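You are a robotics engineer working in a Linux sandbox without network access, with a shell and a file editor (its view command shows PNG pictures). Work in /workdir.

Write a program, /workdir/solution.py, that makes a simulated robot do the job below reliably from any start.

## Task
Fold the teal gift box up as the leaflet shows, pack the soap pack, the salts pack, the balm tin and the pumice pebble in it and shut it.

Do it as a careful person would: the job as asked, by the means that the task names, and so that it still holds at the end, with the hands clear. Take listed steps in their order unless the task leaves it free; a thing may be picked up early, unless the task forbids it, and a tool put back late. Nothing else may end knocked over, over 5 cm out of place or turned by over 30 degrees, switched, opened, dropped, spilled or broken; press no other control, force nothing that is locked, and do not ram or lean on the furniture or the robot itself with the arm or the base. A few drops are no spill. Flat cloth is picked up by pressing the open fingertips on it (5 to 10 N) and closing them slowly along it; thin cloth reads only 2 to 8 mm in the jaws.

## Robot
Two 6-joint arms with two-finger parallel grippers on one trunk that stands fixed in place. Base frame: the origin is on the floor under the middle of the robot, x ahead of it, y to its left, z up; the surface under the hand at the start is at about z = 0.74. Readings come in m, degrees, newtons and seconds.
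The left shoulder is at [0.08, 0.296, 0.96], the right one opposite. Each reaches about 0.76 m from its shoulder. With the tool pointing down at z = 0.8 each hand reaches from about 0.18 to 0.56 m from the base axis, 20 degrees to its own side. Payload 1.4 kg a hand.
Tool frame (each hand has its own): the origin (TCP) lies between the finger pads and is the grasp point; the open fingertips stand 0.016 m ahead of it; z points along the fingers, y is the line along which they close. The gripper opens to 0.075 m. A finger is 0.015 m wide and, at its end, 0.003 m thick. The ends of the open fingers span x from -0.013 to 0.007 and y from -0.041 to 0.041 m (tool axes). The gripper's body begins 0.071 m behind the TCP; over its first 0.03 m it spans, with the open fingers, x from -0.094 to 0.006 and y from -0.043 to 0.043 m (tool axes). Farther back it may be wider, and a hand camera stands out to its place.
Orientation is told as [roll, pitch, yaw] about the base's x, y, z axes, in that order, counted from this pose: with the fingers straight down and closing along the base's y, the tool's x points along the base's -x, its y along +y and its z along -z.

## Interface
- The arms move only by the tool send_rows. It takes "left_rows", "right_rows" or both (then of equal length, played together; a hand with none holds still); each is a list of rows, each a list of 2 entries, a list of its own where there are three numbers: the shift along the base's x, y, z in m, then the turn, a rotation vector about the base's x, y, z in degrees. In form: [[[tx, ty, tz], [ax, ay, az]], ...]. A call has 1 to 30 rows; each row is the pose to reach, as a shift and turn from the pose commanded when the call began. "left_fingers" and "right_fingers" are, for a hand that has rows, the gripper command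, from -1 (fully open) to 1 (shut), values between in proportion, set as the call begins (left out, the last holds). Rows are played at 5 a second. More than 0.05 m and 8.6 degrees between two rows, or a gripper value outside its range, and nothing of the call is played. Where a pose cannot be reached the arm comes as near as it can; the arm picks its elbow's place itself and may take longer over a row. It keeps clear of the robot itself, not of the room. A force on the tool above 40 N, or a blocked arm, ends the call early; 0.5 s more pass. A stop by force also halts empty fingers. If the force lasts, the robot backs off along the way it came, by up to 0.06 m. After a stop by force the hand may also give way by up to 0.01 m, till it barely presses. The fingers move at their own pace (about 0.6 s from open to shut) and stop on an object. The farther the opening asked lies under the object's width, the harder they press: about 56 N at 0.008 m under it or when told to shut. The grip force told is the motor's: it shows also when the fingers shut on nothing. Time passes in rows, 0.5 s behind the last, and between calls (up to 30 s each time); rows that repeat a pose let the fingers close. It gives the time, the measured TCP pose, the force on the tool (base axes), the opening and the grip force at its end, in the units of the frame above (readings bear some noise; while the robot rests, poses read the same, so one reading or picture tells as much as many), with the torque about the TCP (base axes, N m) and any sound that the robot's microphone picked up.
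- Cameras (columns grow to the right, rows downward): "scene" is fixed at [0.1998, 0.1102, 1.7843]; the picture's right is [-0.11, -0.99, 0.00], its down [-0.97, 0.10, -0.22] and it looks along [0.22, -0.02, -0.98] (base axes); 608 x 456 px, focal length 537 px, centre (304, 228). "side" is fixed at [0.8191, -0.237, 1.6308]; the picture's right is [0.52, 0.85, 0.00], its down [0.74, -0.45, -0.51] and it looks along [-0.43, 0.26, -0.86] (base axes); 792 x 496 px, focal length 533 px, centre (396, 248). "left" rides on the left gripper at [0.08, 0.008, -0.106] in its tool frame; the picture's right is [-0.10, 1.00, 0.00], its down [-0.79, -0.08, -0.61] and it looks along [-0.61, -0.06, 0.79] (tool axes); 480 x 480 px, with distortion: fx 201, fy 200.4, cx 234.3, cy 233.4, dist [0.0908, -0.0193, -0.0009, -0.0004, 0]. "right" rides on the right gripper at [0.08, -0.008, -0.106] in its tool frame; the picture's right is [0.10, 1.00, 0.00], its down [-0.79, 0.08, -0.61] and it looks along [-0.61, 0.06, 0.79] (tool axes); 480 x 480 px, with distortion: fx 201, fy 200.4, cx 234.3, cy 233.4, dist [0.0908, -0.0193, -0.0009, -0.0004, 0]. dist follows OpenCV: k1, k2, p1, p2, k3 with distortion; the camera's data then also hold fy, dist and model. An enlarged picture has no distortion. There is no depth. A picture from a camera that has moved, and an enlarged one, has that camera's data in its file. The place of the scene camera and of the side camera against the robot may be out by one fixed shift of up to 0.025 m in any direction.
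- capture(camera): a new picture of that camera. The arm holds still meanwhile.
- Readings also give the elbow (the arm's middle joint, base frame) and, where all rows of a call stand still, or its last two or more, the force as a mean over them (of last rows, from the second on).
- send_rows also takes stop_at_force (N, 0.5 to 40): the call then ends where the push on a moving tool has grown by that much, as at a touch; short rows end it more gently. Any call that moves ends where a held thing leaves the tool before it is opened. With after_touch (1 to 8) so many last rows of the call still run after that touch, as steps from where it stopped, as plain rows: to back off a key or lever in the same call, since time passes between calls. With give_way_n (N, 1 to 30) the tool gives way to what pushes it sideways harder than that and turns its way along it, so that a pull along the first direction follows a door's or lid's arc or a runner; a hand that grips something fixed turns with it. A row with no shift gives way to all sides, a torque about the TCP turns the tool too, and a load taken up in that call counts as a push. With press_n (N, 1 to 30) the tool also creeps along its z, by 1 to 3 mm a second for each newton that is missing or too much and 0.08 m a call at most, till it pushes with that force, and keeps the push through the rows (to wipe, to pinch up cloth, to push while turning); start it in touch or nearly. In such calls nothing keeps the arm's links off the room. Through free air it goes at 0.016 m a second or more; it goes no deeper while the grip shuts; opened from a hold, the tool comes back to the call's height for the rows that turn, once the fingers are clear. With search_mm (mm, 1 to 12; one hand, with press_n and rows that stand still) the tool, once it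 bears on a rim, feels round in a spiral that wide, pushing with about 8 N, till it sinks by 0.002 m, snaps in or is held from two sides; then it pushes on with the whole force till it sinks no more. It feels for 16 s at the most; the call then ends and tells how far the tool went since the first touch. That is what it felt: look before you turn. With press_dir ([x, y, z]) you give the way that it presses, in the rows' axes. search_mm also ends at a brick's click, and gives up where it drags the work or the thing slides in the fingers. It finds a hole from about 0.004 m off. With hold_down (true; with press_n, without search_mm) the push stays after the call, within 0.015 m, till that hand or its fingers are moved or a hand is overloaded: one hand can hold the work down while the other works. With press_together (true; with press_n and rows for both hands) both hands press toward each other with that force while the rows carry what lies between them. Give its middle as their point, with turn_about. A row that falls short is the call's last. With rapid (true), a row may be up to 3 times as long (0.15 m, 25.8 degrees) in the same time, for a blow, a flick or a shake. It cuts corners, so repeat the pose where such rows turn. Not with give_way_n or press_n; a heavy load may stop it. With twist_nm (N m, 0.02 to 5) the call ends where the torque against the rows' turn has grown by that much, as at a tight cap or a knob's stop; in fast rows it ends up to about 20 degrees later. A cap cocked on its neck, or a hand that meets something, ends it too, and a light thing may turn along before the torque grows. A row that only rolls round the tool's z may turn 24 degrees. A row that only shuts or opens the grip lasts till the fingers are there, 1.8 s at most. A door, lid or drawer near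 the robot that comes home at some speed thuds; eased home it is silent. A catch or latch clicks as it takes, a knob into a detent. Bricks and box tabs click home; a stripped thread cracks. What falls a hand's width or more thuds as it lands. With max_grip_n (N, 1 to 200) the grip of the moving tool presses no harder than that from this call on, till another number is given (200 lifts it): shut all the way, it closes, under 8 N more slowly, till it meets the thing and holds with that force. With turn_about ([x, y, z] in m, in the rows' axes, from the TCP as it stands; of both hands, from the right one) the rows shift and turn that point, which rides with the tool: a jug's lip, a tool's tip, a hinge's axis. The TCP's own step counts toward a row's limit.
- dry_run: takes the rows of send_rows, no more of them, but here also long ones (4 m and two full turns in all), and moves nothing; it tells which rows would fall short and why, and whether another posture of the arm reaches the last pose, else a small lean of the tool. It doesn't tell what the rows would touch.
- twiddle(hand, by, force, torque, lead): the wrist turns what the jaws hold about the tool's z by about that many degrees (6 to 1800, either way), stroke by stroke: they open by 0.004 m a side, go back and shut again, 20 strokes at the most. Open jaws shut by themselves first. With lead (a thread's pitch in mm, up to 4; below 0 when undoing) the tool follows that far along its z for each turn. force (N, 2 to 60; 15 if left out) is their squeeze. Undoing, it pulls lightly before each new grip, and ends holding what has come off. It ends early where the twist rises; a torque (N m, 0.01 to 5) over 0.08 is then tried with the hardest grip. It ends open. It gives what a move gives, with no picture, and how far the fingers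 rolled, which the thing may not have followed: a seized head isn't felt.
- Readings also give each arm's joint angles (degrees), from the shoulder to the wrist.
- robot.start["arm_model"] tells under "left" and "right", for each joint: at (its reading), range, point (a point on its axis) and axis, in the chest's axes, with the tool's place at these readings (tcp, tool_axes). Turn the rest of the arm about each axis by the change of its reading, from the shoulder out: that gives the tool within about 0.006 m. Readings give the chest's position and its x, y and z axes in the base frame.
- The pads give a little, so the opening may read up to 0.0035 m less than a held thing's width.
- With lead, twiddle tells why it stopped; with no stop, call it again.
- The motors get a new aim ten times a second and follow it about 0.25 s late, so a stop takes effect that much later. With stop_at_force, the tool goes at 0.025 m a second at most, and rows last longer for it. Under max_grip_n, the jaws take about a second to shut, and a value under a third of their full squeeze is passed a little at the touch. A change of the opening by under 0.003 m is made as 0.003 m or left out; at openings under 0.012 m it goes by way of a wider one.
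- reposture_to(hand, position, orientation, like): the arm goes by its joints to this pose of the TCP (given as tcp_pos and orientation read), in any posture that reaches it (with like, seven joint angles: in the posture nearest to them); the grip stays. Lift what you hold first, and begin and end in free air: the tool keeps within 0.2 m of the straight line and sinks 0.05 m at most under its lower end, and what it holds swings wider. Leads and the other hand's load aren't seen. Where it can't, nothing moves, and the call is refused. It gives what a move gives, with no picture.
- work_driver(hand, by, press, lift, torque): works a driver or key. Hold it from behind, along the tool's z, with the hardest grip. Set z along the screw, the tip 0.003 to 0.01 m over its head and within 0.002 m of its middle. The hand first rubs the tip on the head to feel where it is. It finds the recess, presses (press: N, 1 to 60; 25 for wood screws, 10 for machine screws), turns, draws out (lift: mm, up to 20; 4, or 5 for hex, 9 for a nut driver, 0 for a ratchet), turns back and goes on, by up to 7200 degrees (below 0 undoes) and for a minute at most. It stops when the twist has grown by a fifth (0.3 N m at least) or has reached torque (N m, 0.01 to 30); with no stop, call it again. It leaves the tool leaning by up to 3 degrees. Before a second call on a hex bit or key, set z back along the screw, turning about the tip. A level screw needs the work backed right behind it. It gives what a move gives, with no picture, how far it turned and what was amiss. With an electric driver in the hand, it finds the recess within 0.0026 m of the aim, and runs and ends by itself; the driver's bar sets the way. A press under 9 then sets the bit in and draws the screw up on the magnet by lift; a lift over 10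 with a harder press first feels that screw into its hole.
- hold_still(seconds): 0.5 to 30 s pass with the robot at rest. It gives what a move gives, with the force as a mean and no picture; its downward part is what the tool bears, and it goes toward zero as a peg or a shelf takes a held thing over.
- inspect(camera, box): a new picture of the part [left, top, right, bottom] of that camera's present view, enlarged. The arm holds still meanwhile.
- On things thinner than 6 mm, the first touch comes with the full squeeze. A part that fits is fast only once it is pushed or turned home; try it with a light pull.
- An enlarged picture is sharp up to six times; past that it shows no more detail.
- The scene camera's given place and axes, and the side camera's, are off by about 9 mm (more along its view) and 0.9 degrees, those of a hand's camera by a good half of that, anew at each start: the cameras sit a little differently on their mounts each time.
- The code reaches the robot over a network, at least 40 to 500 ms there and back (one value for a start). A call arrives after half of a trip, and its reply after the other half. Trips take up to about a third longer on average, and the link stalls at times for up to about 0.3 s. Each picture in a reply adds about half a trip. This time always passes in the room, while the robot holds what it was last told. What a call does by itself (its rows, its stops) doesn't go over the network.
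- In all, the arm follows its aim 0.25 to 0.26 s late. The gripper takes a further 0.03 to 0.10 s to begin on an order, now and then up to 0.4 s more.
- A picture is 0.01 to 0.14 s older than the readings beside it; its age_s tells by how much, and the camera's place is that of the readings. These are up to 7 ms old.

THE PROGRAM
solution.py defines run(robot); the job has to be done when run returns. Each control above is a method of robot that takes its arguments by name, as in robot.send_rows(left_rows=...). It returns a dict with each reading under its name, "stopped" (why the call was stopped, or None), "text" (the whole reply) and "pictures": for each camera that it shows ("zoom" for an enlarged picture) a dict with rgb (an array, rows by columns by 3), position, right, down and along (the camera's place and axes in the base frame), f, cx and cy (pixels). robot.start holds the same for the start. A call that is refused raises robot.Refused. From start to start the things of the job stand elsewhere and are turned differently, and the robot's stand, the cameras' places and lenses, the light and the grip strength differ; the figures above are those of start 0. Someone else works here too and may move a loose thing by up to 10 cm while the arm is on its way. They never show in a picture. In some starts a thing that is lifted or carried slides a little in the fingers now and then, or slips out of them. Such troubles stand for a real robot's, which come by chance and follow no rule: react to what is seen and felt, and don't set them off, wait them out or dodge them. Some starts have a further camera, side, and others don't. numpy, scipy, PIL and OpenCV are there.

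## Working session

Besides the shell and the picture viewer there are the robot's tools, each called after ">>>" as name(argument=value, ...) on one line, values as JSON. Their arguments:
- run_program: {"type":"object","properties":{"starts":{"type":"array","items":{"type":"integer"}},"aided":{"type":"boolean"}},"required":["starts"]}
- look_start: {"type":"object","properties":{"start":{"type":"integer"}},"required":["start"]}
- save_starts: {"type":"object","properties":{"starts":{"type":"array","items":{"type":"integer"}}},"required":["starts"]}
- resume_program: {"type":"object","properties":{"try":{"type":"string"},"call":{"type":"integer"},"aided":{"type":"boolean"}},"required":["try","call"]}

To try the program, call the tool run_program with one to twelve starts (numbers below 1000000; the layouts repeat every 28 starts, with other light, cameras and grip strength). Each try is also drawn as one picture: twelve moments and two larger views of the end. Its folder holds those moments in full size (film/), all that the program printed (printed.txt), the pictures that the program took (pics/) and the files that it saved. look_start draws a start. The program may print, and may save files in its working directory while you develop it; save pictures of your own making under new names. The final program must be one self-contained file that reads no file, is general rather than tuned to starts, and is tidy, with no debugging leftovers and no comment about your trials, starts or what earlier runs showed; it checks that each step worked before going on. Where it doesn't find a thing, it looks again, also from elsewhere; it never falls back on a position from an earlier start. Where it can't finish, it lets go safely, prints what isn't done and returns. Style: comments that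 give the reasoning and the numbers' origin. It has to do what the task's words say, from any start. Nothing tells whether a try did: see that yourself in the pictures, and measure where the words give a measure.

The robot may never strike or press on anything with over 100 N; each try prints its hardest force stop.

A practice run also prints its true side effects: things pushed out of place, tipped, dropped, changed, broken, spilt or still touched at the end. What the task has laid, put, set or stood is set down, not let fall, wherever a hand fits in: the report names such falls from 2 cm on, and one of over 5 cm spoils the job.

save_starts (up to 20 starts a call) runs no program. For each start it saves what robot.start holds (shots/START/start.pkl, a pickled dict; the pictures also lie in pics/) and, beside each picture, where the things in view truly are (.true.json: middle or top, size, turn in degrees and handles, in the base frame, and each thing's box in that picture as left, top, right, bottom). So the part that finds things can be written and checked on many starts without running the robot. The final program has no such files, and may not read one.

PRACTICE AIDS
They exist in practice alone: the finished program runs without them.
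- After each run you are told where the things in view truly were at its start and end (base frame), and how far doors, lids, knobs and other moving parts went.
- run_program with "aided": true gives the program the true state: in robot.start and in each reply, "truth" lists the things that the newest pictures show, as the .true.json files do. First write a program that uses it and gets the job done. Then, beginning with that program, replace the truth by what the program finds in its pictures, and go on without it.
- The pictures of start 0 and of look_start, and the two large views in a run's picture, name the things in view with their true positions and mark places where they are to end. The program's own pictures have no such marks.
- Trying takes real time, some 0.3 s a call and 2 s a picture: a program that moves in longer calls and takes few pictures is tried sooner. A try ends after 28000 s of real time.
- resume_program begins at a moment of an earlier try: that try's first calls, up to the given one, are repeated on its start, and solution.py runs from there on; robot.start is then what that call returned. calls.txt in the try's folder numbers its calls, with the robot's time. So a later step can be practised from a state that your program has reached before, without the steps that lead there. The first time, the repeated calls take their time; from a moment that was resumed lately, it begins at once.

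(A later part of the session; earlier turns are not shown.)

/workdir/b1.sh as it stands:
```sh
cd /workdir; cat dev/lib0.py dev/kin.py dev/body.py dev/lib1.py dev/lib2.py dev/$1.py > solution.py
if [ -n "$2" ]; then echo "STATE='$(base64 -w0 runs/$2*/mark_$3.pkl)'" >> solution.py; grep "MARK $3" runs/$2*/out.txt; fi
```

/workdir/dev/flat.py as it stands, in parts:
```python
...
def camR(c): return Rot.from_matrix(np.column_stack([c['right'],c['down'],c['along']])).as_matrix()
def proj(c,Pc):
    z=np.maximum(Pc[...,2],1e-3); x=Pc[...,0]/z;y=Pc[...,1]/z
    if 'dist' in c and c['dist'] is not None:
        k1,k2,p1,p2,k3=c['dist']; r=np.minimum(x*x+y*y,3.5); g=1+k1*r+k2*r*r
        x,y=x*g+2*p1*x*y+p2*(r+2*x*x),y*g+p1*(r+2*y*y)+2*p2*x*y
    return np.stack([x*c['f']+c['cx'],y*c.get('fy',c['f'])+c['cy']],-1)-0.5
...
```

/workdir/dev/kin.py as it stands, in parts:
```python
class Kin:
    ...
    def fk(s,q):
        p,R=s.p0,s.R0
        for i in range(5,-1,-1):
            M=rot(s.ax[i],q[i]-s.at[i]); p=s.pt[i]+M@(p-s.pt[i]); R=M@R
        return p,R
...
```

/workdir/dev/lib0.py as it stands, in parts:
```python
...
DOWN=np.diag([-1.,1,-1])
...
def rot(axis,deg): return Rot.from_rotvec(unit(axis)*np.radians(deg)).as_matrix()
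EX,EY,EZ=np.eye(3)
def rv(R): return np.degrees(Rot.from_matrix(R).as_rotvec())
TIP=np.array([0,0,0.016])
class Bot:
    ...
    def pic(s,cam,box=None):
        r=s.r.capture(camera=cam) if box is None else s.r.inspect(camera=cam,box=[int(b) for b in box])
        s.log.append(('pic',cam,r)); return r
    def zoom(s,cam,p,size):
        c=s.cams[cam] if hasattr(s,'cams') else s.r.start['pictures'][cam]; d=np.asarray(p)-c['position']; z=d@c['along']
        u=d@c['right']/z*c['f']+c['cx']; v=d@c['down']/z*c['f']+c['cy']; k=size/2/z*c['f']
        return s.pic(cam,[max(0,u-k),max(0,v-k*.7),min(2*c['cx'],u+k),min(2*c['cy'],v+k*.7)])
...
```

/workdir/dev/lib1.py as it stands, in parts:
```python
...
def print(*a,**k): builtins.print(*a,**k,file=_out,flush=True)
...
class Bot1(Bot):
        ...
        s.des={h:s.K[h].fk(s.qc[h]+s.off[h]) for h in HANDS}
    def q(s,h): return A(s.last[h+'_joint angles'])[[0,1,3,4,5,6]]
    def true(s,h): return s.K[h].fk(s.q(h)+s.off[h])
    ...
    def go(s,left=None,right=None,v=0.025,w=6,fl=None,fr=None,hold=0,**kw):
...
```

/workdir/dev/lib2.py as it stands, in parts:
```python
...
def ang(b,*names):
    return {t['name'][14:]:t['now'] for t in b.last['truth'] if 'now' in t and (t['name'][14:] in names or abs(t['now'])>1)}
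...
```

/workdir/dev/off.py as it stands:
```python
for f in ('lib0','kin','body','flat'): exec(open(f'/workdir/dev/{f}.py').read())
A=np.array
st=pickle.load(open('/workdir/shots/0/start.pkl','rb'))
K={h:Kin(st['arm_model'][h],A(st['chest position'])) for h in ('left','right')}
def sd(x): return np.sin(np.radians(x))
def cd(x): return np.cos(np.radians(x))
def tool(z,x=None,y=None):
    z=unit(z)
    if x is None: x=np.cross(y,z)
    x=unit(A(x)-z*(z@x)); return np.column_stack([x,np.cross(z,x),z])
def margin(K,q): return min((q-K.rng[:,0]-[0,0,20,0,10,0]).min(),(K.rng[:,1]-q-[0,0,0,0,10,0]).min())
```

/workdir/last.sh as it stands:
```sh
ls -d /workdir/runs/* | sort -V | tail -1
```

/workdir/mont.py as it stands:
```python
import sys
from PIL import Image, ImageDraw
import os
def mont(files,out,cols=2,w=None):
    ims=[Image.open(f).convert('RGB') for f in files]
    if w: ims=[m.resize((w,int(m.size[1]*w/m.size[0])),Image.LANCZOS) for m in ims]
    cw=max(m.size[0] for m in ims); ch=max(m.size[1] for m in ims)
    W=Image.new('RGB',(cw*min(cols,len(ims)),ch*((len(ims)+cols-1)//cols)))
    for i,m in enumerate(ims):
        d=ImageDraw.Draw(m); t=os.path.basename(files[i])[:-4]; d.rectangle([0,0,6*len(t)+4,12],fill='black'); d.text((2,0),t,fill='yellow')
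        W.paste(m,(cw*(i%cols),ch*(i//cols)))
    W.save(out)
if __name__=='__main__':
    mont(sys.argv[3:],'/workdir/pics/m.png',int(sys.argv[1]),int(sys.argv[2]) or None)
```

View /workdir/pics/m.png

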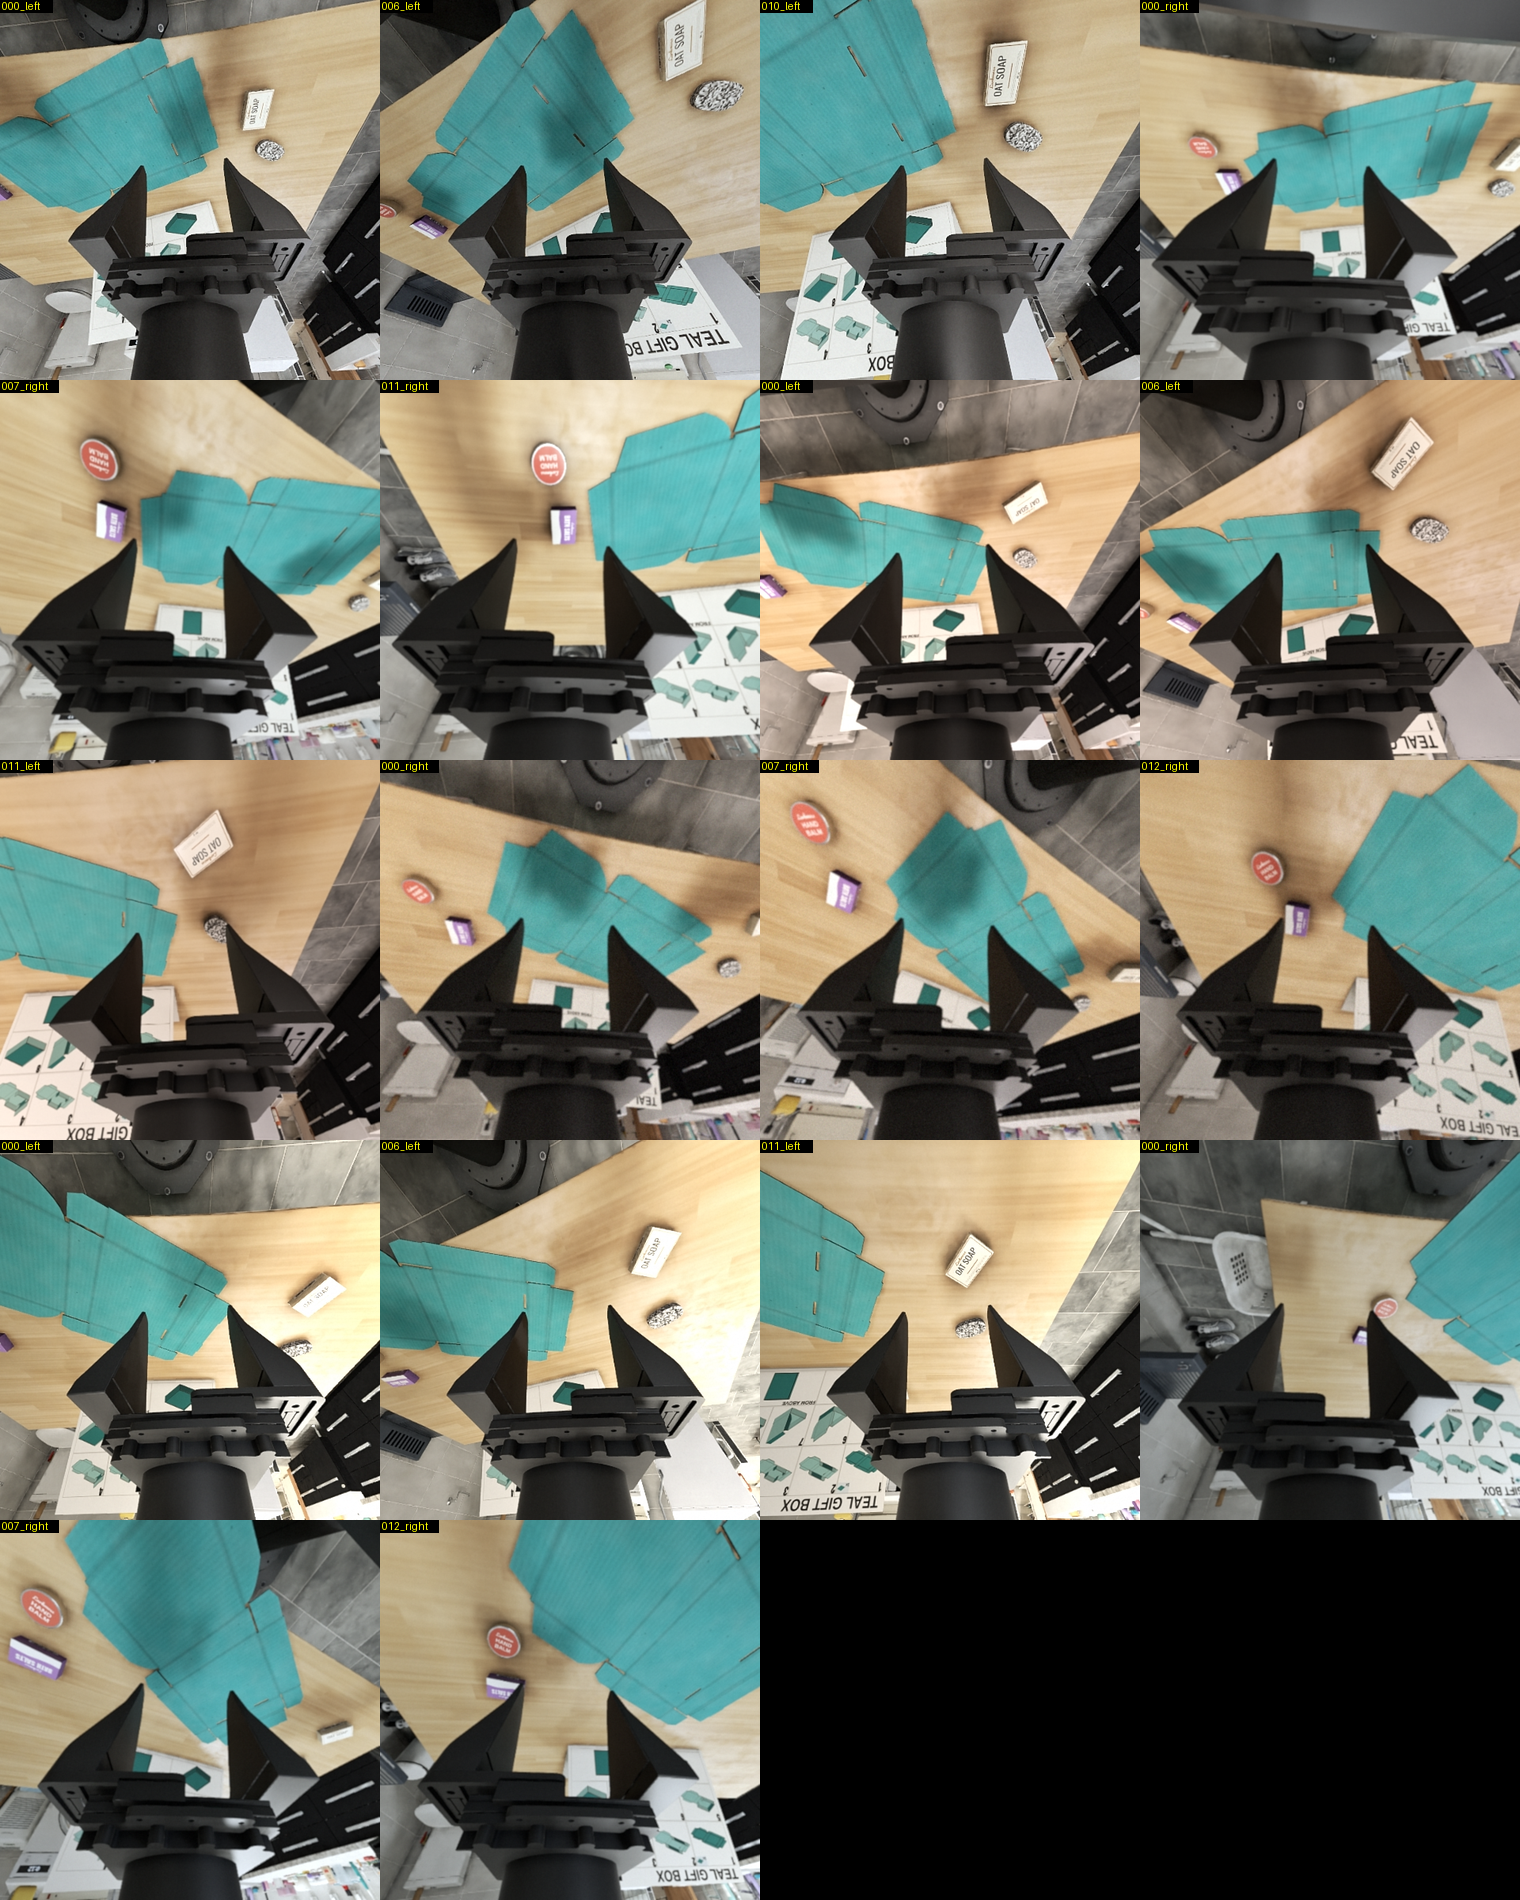

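```bash
cd /workdir; cat > dev/a8.py <<'E'
exec(open('dev/off.py').read())
rows=[];ims=[]
for s in range(40):
    st=pickle.load(open(f'shots/{s}/start.pkl','rb'))
    for h in ('left','right'):
        c=st['pictures'][h]; R=Rot.from_euler('xyz',st[h+'_orientation'],degrees=True).as_matrix()@DOWN; p=A(st[h+'_tcp_pos'])+R@TIP
        pc=(A(c['position'])-p)@R*1000; Rc=R.T@camR(c)
        if s<5: print(s,h,pc.round(1),Rc[:,2].round(3),c['f'],c['cx'],c['cy'],c['dist'],c['rgb'].shape)
        rows.append([*pc,c['f']])
        if s<10:
          o=[]
          for sg in (-1,1):
            uv=proj(c,(A([[3,sg*38.5,0],[5,sg*37.5,-10],[5,sg*37.5,-25]])-pc)@Rc); u,v=uv[0].round().astype(int)
            im=cv2.resize(c['rgb'][v-20:v+40,u-25:u+25],None,fx=3,fy=3,interpolation=0)
            for a in uv: cv2.circle(im,(int((a[0]-u+25.5)*3),int((a[1]-v+20.5)*3)),2,(255,0,0),-1)
            o.append(im)
          ims.append(np.hstack(o))
print(np.min(rows,0),np.max(rows,0))
print({(k,c['rgb'].shape) for s in range(40) for k,c in pickle.load(open(f'shots/{s}/start.pkl','rb'))['pictures'].items() if k!='side'})
cv2.imwrite('pics/t.png',np.vstack([np.hstack(ims[i:i+4]) for i in range(0,20,4)])[...,::-1])
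E
python3 dev/a8.py; ls runs/*/pics -d | tail -30 | tr '\n' ' '
```

```text
0 left [  80.6    8.6 -121.6] [-0.61  -0.059  0.79 ] 201.0 234.3 233.4 [ 0.0908 -0.0193 -0.0009 -0.0004  0.    ] (480, 480, 3)
0 right [  79.9   -7.3 -122.4] [-0.61  0.06  0.79] 201.0 234.3 233.4 [ 0.0908 -0.0193 -0.0009 -0.0004  0.    ] (480, 480, 3)
1 left [  78.3    8.5 -121.2] [-0.611 -0.059  0.79 ] 201.0 234.3 233.4 [ 0.0908 -0.0193 -0.0009 -0.0004  0.    ] (480, 480, 3)
1 right [  79.1   -7.6 -122.5] [-0.61   0.059  0.79 ] 201.0 234.3 233.4 [ 0.0908 -0.0193 -0.0009 -0.0004  0.    ] (480, 480, 3)
2 left [  80.     6.9 -121.5] [-0.609 -0.06   0.791] 201.0 234.3 233.4 [ 0.0908 -0.0193 -0.0009 -0.0004  0.    ] (480, 480, 3)
2 right [  79.5   -7.8 -122.4] [-0.609  0.057  0.791] 201.0 234.3 233.4 [ 0.0908 -0.0193 -0.0009 -0.0004  0.    ] (480, 480, 3)
3 left [  79.     7.  -121.6] [-0.61  -0.061  0.79 ] 201.0 234.3 233.4 [ 0.0908 -0.0193 -0.0009 -0.0004  0.    ] (480, 480, 3)
3 right [  78.9   -8.4 -122.3] [-0.609  0.059  0.791] 201.0 234.3 233.4 [ 0.0908 -0.0193 -0.0009 -0.0004  0.    ] (480, 480, 3)
4 left [  78.6    7.9 -121.8] [-0.609 -0.059  0.791] 201.0 234.3 233.4 [ 0.0908 -0.0193 -0.0009 -0.0004  0.    ] (480, 480, 3)
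4 right [  79.5   -8.3 -122.5] [-0.609  0.059  0.791] 201.0 234.3 233.4 [ 0.0908 -0.0193 -0.0009 -0.0004  0.    ] (480, 480, 3)
[  77.6759   -8.4626 -122.5324  201.    ] [  80.8821    8.9903 -120.8815  201.    ]
{('scene', (456, 608, 3)), ('left', (480, 480, 3)), ('right', (480, 480, 3))}
runs/003_start0/pics runs/004_start0/pics runs/005_start0/pics runs/006_start0/pics runs/007_start0/pics runs/008_start0/pics runs/009_start0/pics runs/010_start0/pics runs/011_start0/pics runs/012_start0/pics runs/013_start0/pics runs/014_start0/pics runs/016_start0/pics runs/017_start0/pics runs/018_start0/pics runs/019_start0/pics runs/020_start0/pics runs/021_start0/pics runs/022_start0/pics runs/023_start0/pics runs/025_start0/pics runs/026_start0/pics runs/028_start0/pics runs/029_start0/pics runs/035_start1/pics runs/035_start13/pics runs/035_start14/pics runs/035_start15/pics runs/035_start5/pics runs/035_start7/pics 
```

View /workdir/pics/t.png

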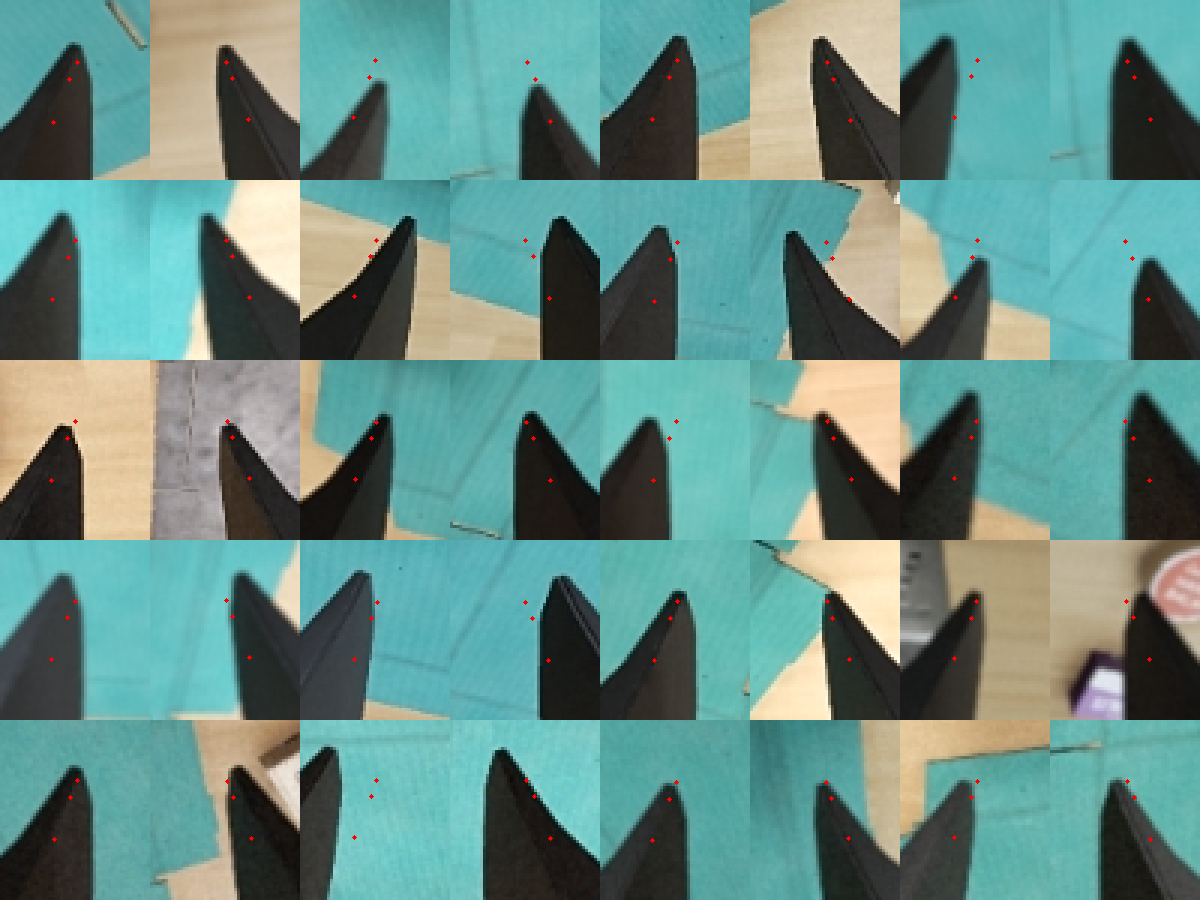

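```bash
cd /workdir; ls runs/029_start0/pics runs/022_start0/pics runs/021_start0/pics| grep png | tr '\n' ' '; cat > dev/e9.py <<'E'
def main(b):
    b.go(left=(A([.45,.12,.88]),rot(EZ,0)@DOWN),fl=-1,max_grip_n=200); b.pic('left')
    b.go(left=(A([.46,.12,.82]),rot(EZ,70)@DOWN)); b.pic('left')
    b.go(left=(A([.2,.5,1.]),rot(EZ,50)@DOWN),right=(A([.2,-.5,1.]),rot(EZ,-50)@DOWN),v=.04,w=8)
    b.zoom('scene',[.42,.05,.76],.5); b.zoom('side',[.47,.1,.76],.35); print(ang(b))
E
./b1.sh e9 030 b
```

```text
000_left.png 000_right.png 000_scene.png 000_side.png 036_left.png 037_zoom.png 000_left.png 000_right.png 000_scene.png 000_side.png 000_left.png 000_right.png 000_scene.png 000_side.png MARK b 77
```

>>> resume_program(try="030_start0", call=77, aided=true)

```text
start 0: the program ran to its end; ended at 179 s after 10 calls; force stops 0; side effects: none; picture: runs/036_start0/film.png
truly, at the start (base frame, m): teal gift box middle [0.386, 0.062, 0.741], turned -159.0 degrees; soap pack middle [0.326, 0.433, 0.751], turned -120.0 degrees; teal gift box inside top [0.387, 0.061, 0.743], turned -159.0 degrees; salts pack middle [0.531, -0.302, 0.751], turned -141.0 degrees; balm tin middle [0.316, -0.292, 0.75], turned 1.0 degrees; pumice pebble middle [0.446, 0.416, 0.751], turned 67.0 degrees; teal gift box inner wall middle [0.325, 0.221, 0.741], turned to 0.0 degrees (shut 90.0, open 0.0); teal gift box right back ear middle [0.311, -0.091, 0.741], turned to 0.0 degrees (shut 90.0, open 0.0); teal gift box wall top middle [0.335, 0.196, 0.741], turned to -0.0 degrees (shut 90.0, open 0.0); teal gift box front wall middle [0.344, 0.17, 0.741], turned to -0.0 degrees (shut 90.0, open 0.0); teal gift box right lid wing middle [0.361, -0.194,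 0.741], turned to 0.0 degrees (shut 90.0, open 0.0); teal gift box back wall middle [0.428, -0.046, 0.741], turned to -0.0 degrees (shut 90.0, open 0.0); teal gift box right side middle [0.269, 0.017, 0.741], turned to 0.0 degrees (shut 90.0, open 0.0); teal gift box left front ear middle [0.461, 0.217, 0.741], turned to -0.0 degrees (shut 90.0, open 0.0); teal gift box right front ear middle [0.227, 0.126, 0.741], turned to -0.0 degrees (shut 90.0, open 0.0); teal gift box lid middle [0.468, -0.149, 0.741], turned to 0.0 degrees (shut 90.0, open 0.0)
truly, at the end (base frame, m): teal gift box middle [0.404, 0.074, 0.742], turned -161.0 degrees; soap pack middle [0.326, 0.433, 0.751], turned -120.0 degrees; teal gift box inside top [0.405, 0.072, 0.743], turned -161.0 degrees; salts pack middle [0.532, -0.305, 0.751], turned -145.0 degrees; balm tin middle [0.316, -0.292, 0.75], turned 1.0 degrees; pumice pebble middle [0.446, 0.416, 0.751], turned 67.0 degrees; teal gift box inner wall middle [0.35, 0.235, 0.742], turned to 0.0 degrees (shut 90.0, open 0.0); teal gift box wall top middle [0.359, 0.21, 0.742], turned to -0.0 degrees (shut 90.0, open 0.0); teal gift box front wall middle [0.368, 0.184, 0.742], turned to 0.0 degrees (shut 90.0, open 0.0); teal gift box right front ear middle [0.248, 0.145, 0.742], turned to 0.4 degrees (shut 90.0, open 0.0); teal gift box right lid wing middle [0.368, -0.18, 0.742], turned to 0.1 degrees (shut 90.0, open 0.0)
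truly, parts that move: teal gift box inner wall turns from 90 (shut) to 0 (open) degrees: 0 at the start, 0 to 0 on the way, 0 at the end; teal gift box right back ear turns from 90 (shut) to 0 (open) degrees: 0 at the start, 0 to 0 on the way, 0 at the end; teal gift box wall top turns from 90 (shut) to 0 (open) degrees: -0 at the start, -0 to -0 on the way, -0 at the end; teal gift box front wall turns from 90 (shut) to 0 (open) degrees: -0 at the start, -0 to -0 on the way, 0 at the end; teal gift box right lid wing turns from 90 (shut) to 0 (open) degrees: 0 at the start, 0 to 0.1 on the way, 0.1 at the end; teal gift box back wall turns from 90 (shut) to 0 (open) degrees: -0 at the start, -0 to -0 on the way, -0 at the end; teal gift box right side turns from 90 (shut) to 0 (open) degrees: 0 at the start, 0 to 0.2 on the way, 0.2 at the end; teal gift box left front ear turns from 90 (shut) to 0 (open) degrees: -0 at the start, -0 to 0.7 on the way, 0.7 at the end
```

```bash
cd /workdir; cat $(./last.sh)/out.txt; python3 mont.py 2 600 $(ls $(./last.sh)/pics/*.png | tail -4); cat $(ls $(./last.sh)/pics/*.json | tail -2 | head -1)
```

```text
{}
{"position": [0.1998, 0.1102, 1.7843], "right": [-0.1067, -0.9943, 0.0], "down": [-0.9697, 0.1041, -0.2211], "along": [0.2198, -0.0236, -0.9753], "f": 1276.2, "cx": 261.2, "cy": 220.9, "age_s": 0.042}
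```

View /workdir/pics/m.png

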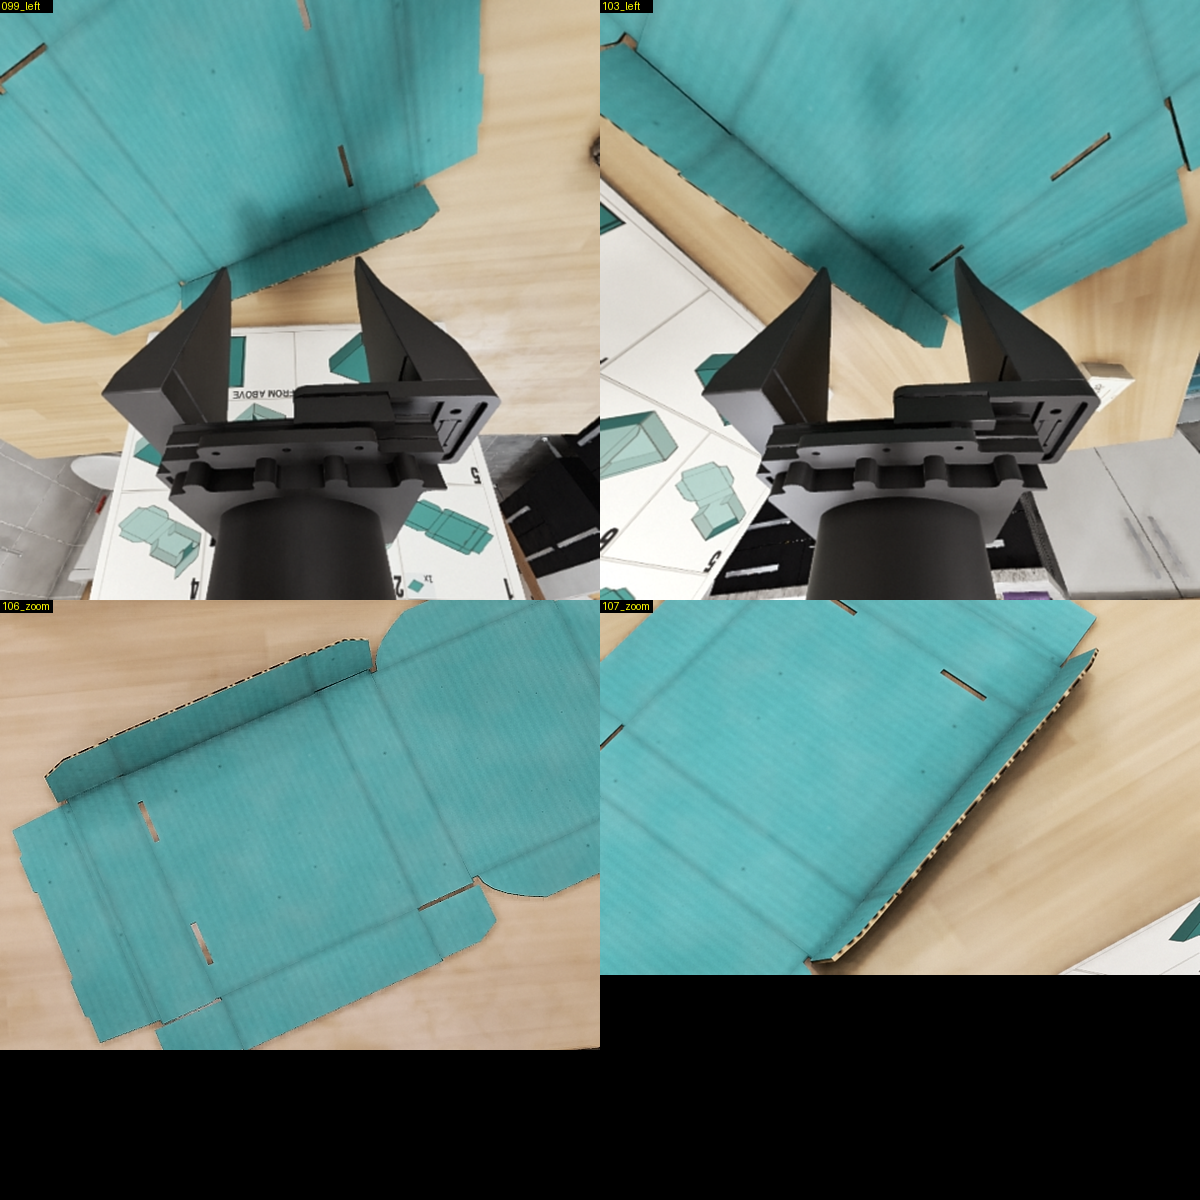

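```bash
cd /workdir; cat > dev/a9.py <<'E'
exec(open('dev/off.py').read())
import glob,re,collections
C=collections.Counter()
for f in glob.glob('runs/*/log.pkl'):
    try: L=pickle.load(open(f,'rb'))
    except Exception: continue
    for e in L:
        if isinstance(e,tuple) and e[0]=='go':
            for l in e[2]['text'].split('\n'):
                if not l.startswith(('left_','right_','chest','clock','truth')): C[re.sub(r'[\d.]+','N',l)[:330]+' | '+str(e[2]['stopped'])]+=1
for k,v in C.most_common(): print(v,k)
print(e[2].keys())
for s in (1,5,7):
    L=pickle.load(open(f'runs/035_start{s}/log.pkl','rb')); st=L[0][2]
    for h in ('left','right'):
        k=Kin(st['arm_model'][h],A(st['chest position'])); D=[]
        for e in L:
            r=e[2]
            if e[0]=='pic': continue
            R=Rot.from_euler('xyz',r[h+'_orientation'],degrees=True).as_matrix()@DOWN; p=A(r[h+'_tcp_pos'])+R@TIP
            p2,R2=k.fk(A(r[h+'_joint angles'])[[0,1,3,4,5,6]]); D.append(np.r_[(p-p2)*1000,rv(R@R2.T)])
        print(s,h,np.mean(D,0).round(1),np.std(D,0).round(1))
print(L[1][2].keys()); print(st['arm_model']['left']); print(k.__dict__)
E
python3 dev/a9.py
```

```text
500 left joints allow a turn about the tool's z of: [N, -N] | None
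120 stops so far: N, the hardest at N N | None
105 right joints allow a turn about the tool's z of: [N, -N] | None
17 left joints allow a turn about the tool's z of: [N, N] | None
10 left hand out of reach, approached as far as the arm can: row N (row N: joint N at its end (N is at the shoulder); short by N m and N degrees) | None
2 left joints allow a turn about the tool's z of: [N, -N] | stopped in row 3 (left hand): the force on the tool passed its limit at 40 N (the readings are from after the stop); the commanded pose is now the measured one
2 stops so far: N, the hardest at N N | stopped in row 3 (left hand): the force on the tool passed its limit at 40 N (the readings are from after the stop); the commanded pose is now the measured one
2 stopped in row N (left hand): the force on the tool passed its limit at N N (the readings are from after the stop); the commanded pose is now the measured one | stopped in row 3 (left hand): the force on the tool passed its limit at 40 N (the readings are from after the stop); the commanded pose is now the measured one
1 left joints allow a turn about the tool's z of: [N, -N] | stopped in row 2 (left hand): the force on the tool passed its limit at 40 N (the readings are from after the stop); the commanded pose is now the measured one
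1 stops so far: N, the hardest at N N | stopped in row 2 (left hand): the force on the tool passed its limit at 40 N (the readings are from after the stop); the commanded pose is now the measured one
1 stopped in row N (left hand): the force on the tool passed its limit at N N (the readings are from after the stop); the commanded pose is now the measured one | stopped in row 2 (left hand): the force on the tool passed its limit at 40 N (the readings are from after the stop); the commanded pose is now the measured one
1 left joints allow a turn about the tool's z of: [N, -N] | stopped in row 6 (left hand): the held thing left the tool; the commanded pose is now the measured one
1 stopped in row N (left hand): the held thing left the tool; the commanded pose is now the measured one | stopped in row 6 (left hand): the held thing left the tool; the commanded pose is now the measured one
1 left joints allow a turn about the tool's z of: [N, -N] | stopped in row 2 (left hand): the force on the tool passed its limit at 97 N (the readings are from after the stop); the commanded pose is now the measured one
1 stops so far: N, the hardest at N N | stopped in row 2 (left hand): the force on the tool passed its limit at 97 N (the readings are from after the stop); the commanded pose is now the measured one
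1 stopped in row N (left hand): the force on the tool passed its limit at N N (the readings are from after the stop); the commanded pose is now the measured one | stopped in row 2 (left hand): the force on the tool passed its limit at 97 N (the readings are from after the stop); the commanded pose is now the measured one
1 left joints allow a turn about the tool's z of: [N, -N] | stopped in row 7 (left hand): the arm was blocked; the commanded pose is now the measured one
1 stops so far: N, the hardest at N N | stopped in row 7 (left hand): the arm was blocked; the commanded pose is now the measured one
1 stopped in row N (left hand): the arm was blocked; the commanded pose is now the measured one | stopped in row 7 (left hand): the arm was blocked; the commanded pose is now the measured one
1 left joints allow a turn about the tool's z of: [N, -N] | stopped in row 10 (left hand): the force on the tool passed its limit at 52 N (the readings are from after the stop); the commanded pose is now the measured one
1 stops so far: N, the hardest at N N | stopped in row 10 (left hand): the force on the tool passed its limit at 52 N (the readings are from after the stop); the commanded pose is now the measured one
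1 stopped in row N (left hand): the force on the tool passed its limit at N N (the readings are from after the stop); the commanded pose is now the measured one | stopped in row 10 (left hand): the force on the tool passed its limit at 52 N (the readings are from after the stop); the commanded pose is now the measured one
1 left joints allow a turn about the tool's z of: [N, -N] | stopped in row 6 (left hand): the arm was blocked; the commanded pose is now the measured one
1 stops so far: N, the hardest at N N | stopped in row 6 (left hand): the arm was blocked; the commanded pose is now the measured one
1 stopped in row N (left hand): the arm was blocked; the commanded pose is now the measured one | stopped in row 6 (left hand): the arm was blocked; the commanded pose is now the measured one
1 left joints allow a turn about the tool's z of: [N, -N] | stopped in row 4 (left hand): the force on the tool passed its limit at 40 N (the readings are from after the stop); the commanded pose is now the measured one
1 stops so far: N, the hardest at N N | stopped in row 4 (left hand): the force on the tool passed its limit at 40 N (the readings are from after the stop); the commanded pose is now the measured one
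1 stopped in row N (left hand): the force on the tool passed its limit at N N (the readings are from after the stop); the commanded pose is now the measured one | stopped in row 4 (left hand): the force on the tool passed its limit at 40 N (the readings are from after the stop); the commanded pose is now the measured one
1 left hand out of reach, approached as far as the arm can: row N (row N: the arm would meet the robot's body; short by N m and N degrees) | None
dict_keys(['stopped', 'text', 'clock', 'left_tcp_pos', 'left_orientation', 'left_contact_force', 'left_moment', 'left_gripper_width', 'left_gripper_force', 'left_joint angles', 'left_elbow', 'right_tcp_pos', 'right_orientation', 'right_contact_force', 'right_moment', 'right_gripper_width', 'right_gripper_force', 'right_joint angles', 'right_elbow', "left joints allow a turn about the tool's z of", 'chest position', 'chest axes', 'stops so far', 'truth', 'pictures'])
1 left [ 0.3  0.1 -0.1  0.  -0.   0. ] [0.2 0.2 0.1 0.  0.1 0. ]
1 right [ 0.2  0.3 -0.1  0.  -0.  -0. ] [0.1 0.1 0.2 0.  0.  0. ]
5 left [ 0.  -0.3 -0.1 -0.   0.1  0. ] [0.2 0.3 0.1 0.  0.  0.1]
5 right [ 0.1 -0.2  0.3 -0.  -0.   0. ] [0.2 0.2 0.1 0.  0.  0. ]
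7 left [-0.1 -0.3  0.1 -0.  -0.  -0. ] [0.2 0.1 0.1 0.  0.  0.1]
7 right [-0.1 -0.1 -0.1  0.   0.  -0. ] [0.3 0.2 0.2 0.  0.  0. ]
dict_keys(['stopped', 'text', 'clock', 'left_tcp_pos', 'left_orientation', 'left_contact_force', 'left_moment', 'left_gripper_width', 'left_gripper_force', 'left_joint angles', 'left_elbow', 'right_tcp_pos', 'right_orientation', 'right_contact_force', 'right_moment', 'right_gripper_width', 'right_gripper_force', 'right_joint angles', 'right_elbow', "left joints allow a turn about the tool's z of", "right joints allow a turn about the tool's z of", 'chest position', 'chest axes', 'truth', 'pictures'])
{'at': [35.04, 22.33, 0.0, 84.31, 73.15, 89.13, 34.18], 'range': [[-148.0, 173.0], [-88.0, 118.0], [0.0, 0.0], [2.0, 175.0], [-88.0, 88.0], [2.0, 178.0], [-118.0, 118.0]], 'point': [[0.06, 0.3, -0.0409], [0.0764, 0.2885, 0.0], [0.0764, 0.2885, 0.0], [0.1585, 0.2309, 0.2442], [0.3647, 0.0863, 0.2316], [0.3973, 0.0635, 0.1577], [0.3648, 0.0856, 0.1223]], 'axis': [[0.0, 0.0, -1.0], [0.5742, 0.8188, 0.0], [0.0, 0.0, 0.0], [0.5742, 0.8188, 0.0], [0.5742, 0.8188, 0.0], [0.8187, -0.5741, 0.0037], [0.0057, 0.0145, 0.9999]], 'slides': [False, False, False, False, False, False, False], 'tcp': [0.32, 0.0844, -0.0085], 'tool_axes': [[-0.9999, 0.015, 0.0054], [0.0149, 0.9998, -0.0146], [-0.0057, -0.0145, -0.9999]]}
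{'at': array([-39.04,  24.31,  80.99,  73.92,  90.39, -38.31]), 'rng': array([[-148.,  173.],
       [ -88.,  118.],
       [   2.,  175.],
       [ -88.,   88.],
       [   2.,  178.],
       [-118.,  118.]]), 'pt': array([[ 0.0601, -0.2999,  0.9191],
       [ 0.0756, -0.3125,  0.96  ],
       [ 0.1601, -0.3809,  1.2006],
       [ 0.3559, -0.5398,  1.1938],
       [ 0.3874, -0.5653,  1.1203],
       [ 0.3569, -0.5409,  1.0845]]), 'ax': array([[ 0.    ,  0.    ,  1.    ],
       [ 0.6299,  0.7767,  0.    ],
       [ 0.6299,  0.7767,  0.    ],
       [ 0.6299,  0.7767,  0.    ],
       [-0.7766,  0.6298, -0.0136],
       [ 0.0063, -0.0138, -0.9999]]), 'R0': array([[-0.9999,  0.0128,  0.0063],
       [ 0.0127,  0.9998, -0.0138],
       [-0.0065, -0.0138, -0.9999]]), 'p0': array([ 0.3138, -0.5424,  0.9372]), 'wrist': array([-0.044 ,  0.0001, -0.1823]), 'out': array([ 0.7767, -0.6299,  0.    ]), 'az0': np.float64(-39.04188779677682), 'sh': array([0.02, 0.96]), 'L': array([0.264 , 0.2523, 0.074 ]), 'off': array([  0.0057, -13.7553,   0.0136]), 'sg': np.float64(1.0), 's5': np.float64(-1.0), 's6': np.float64(1.0)}
```

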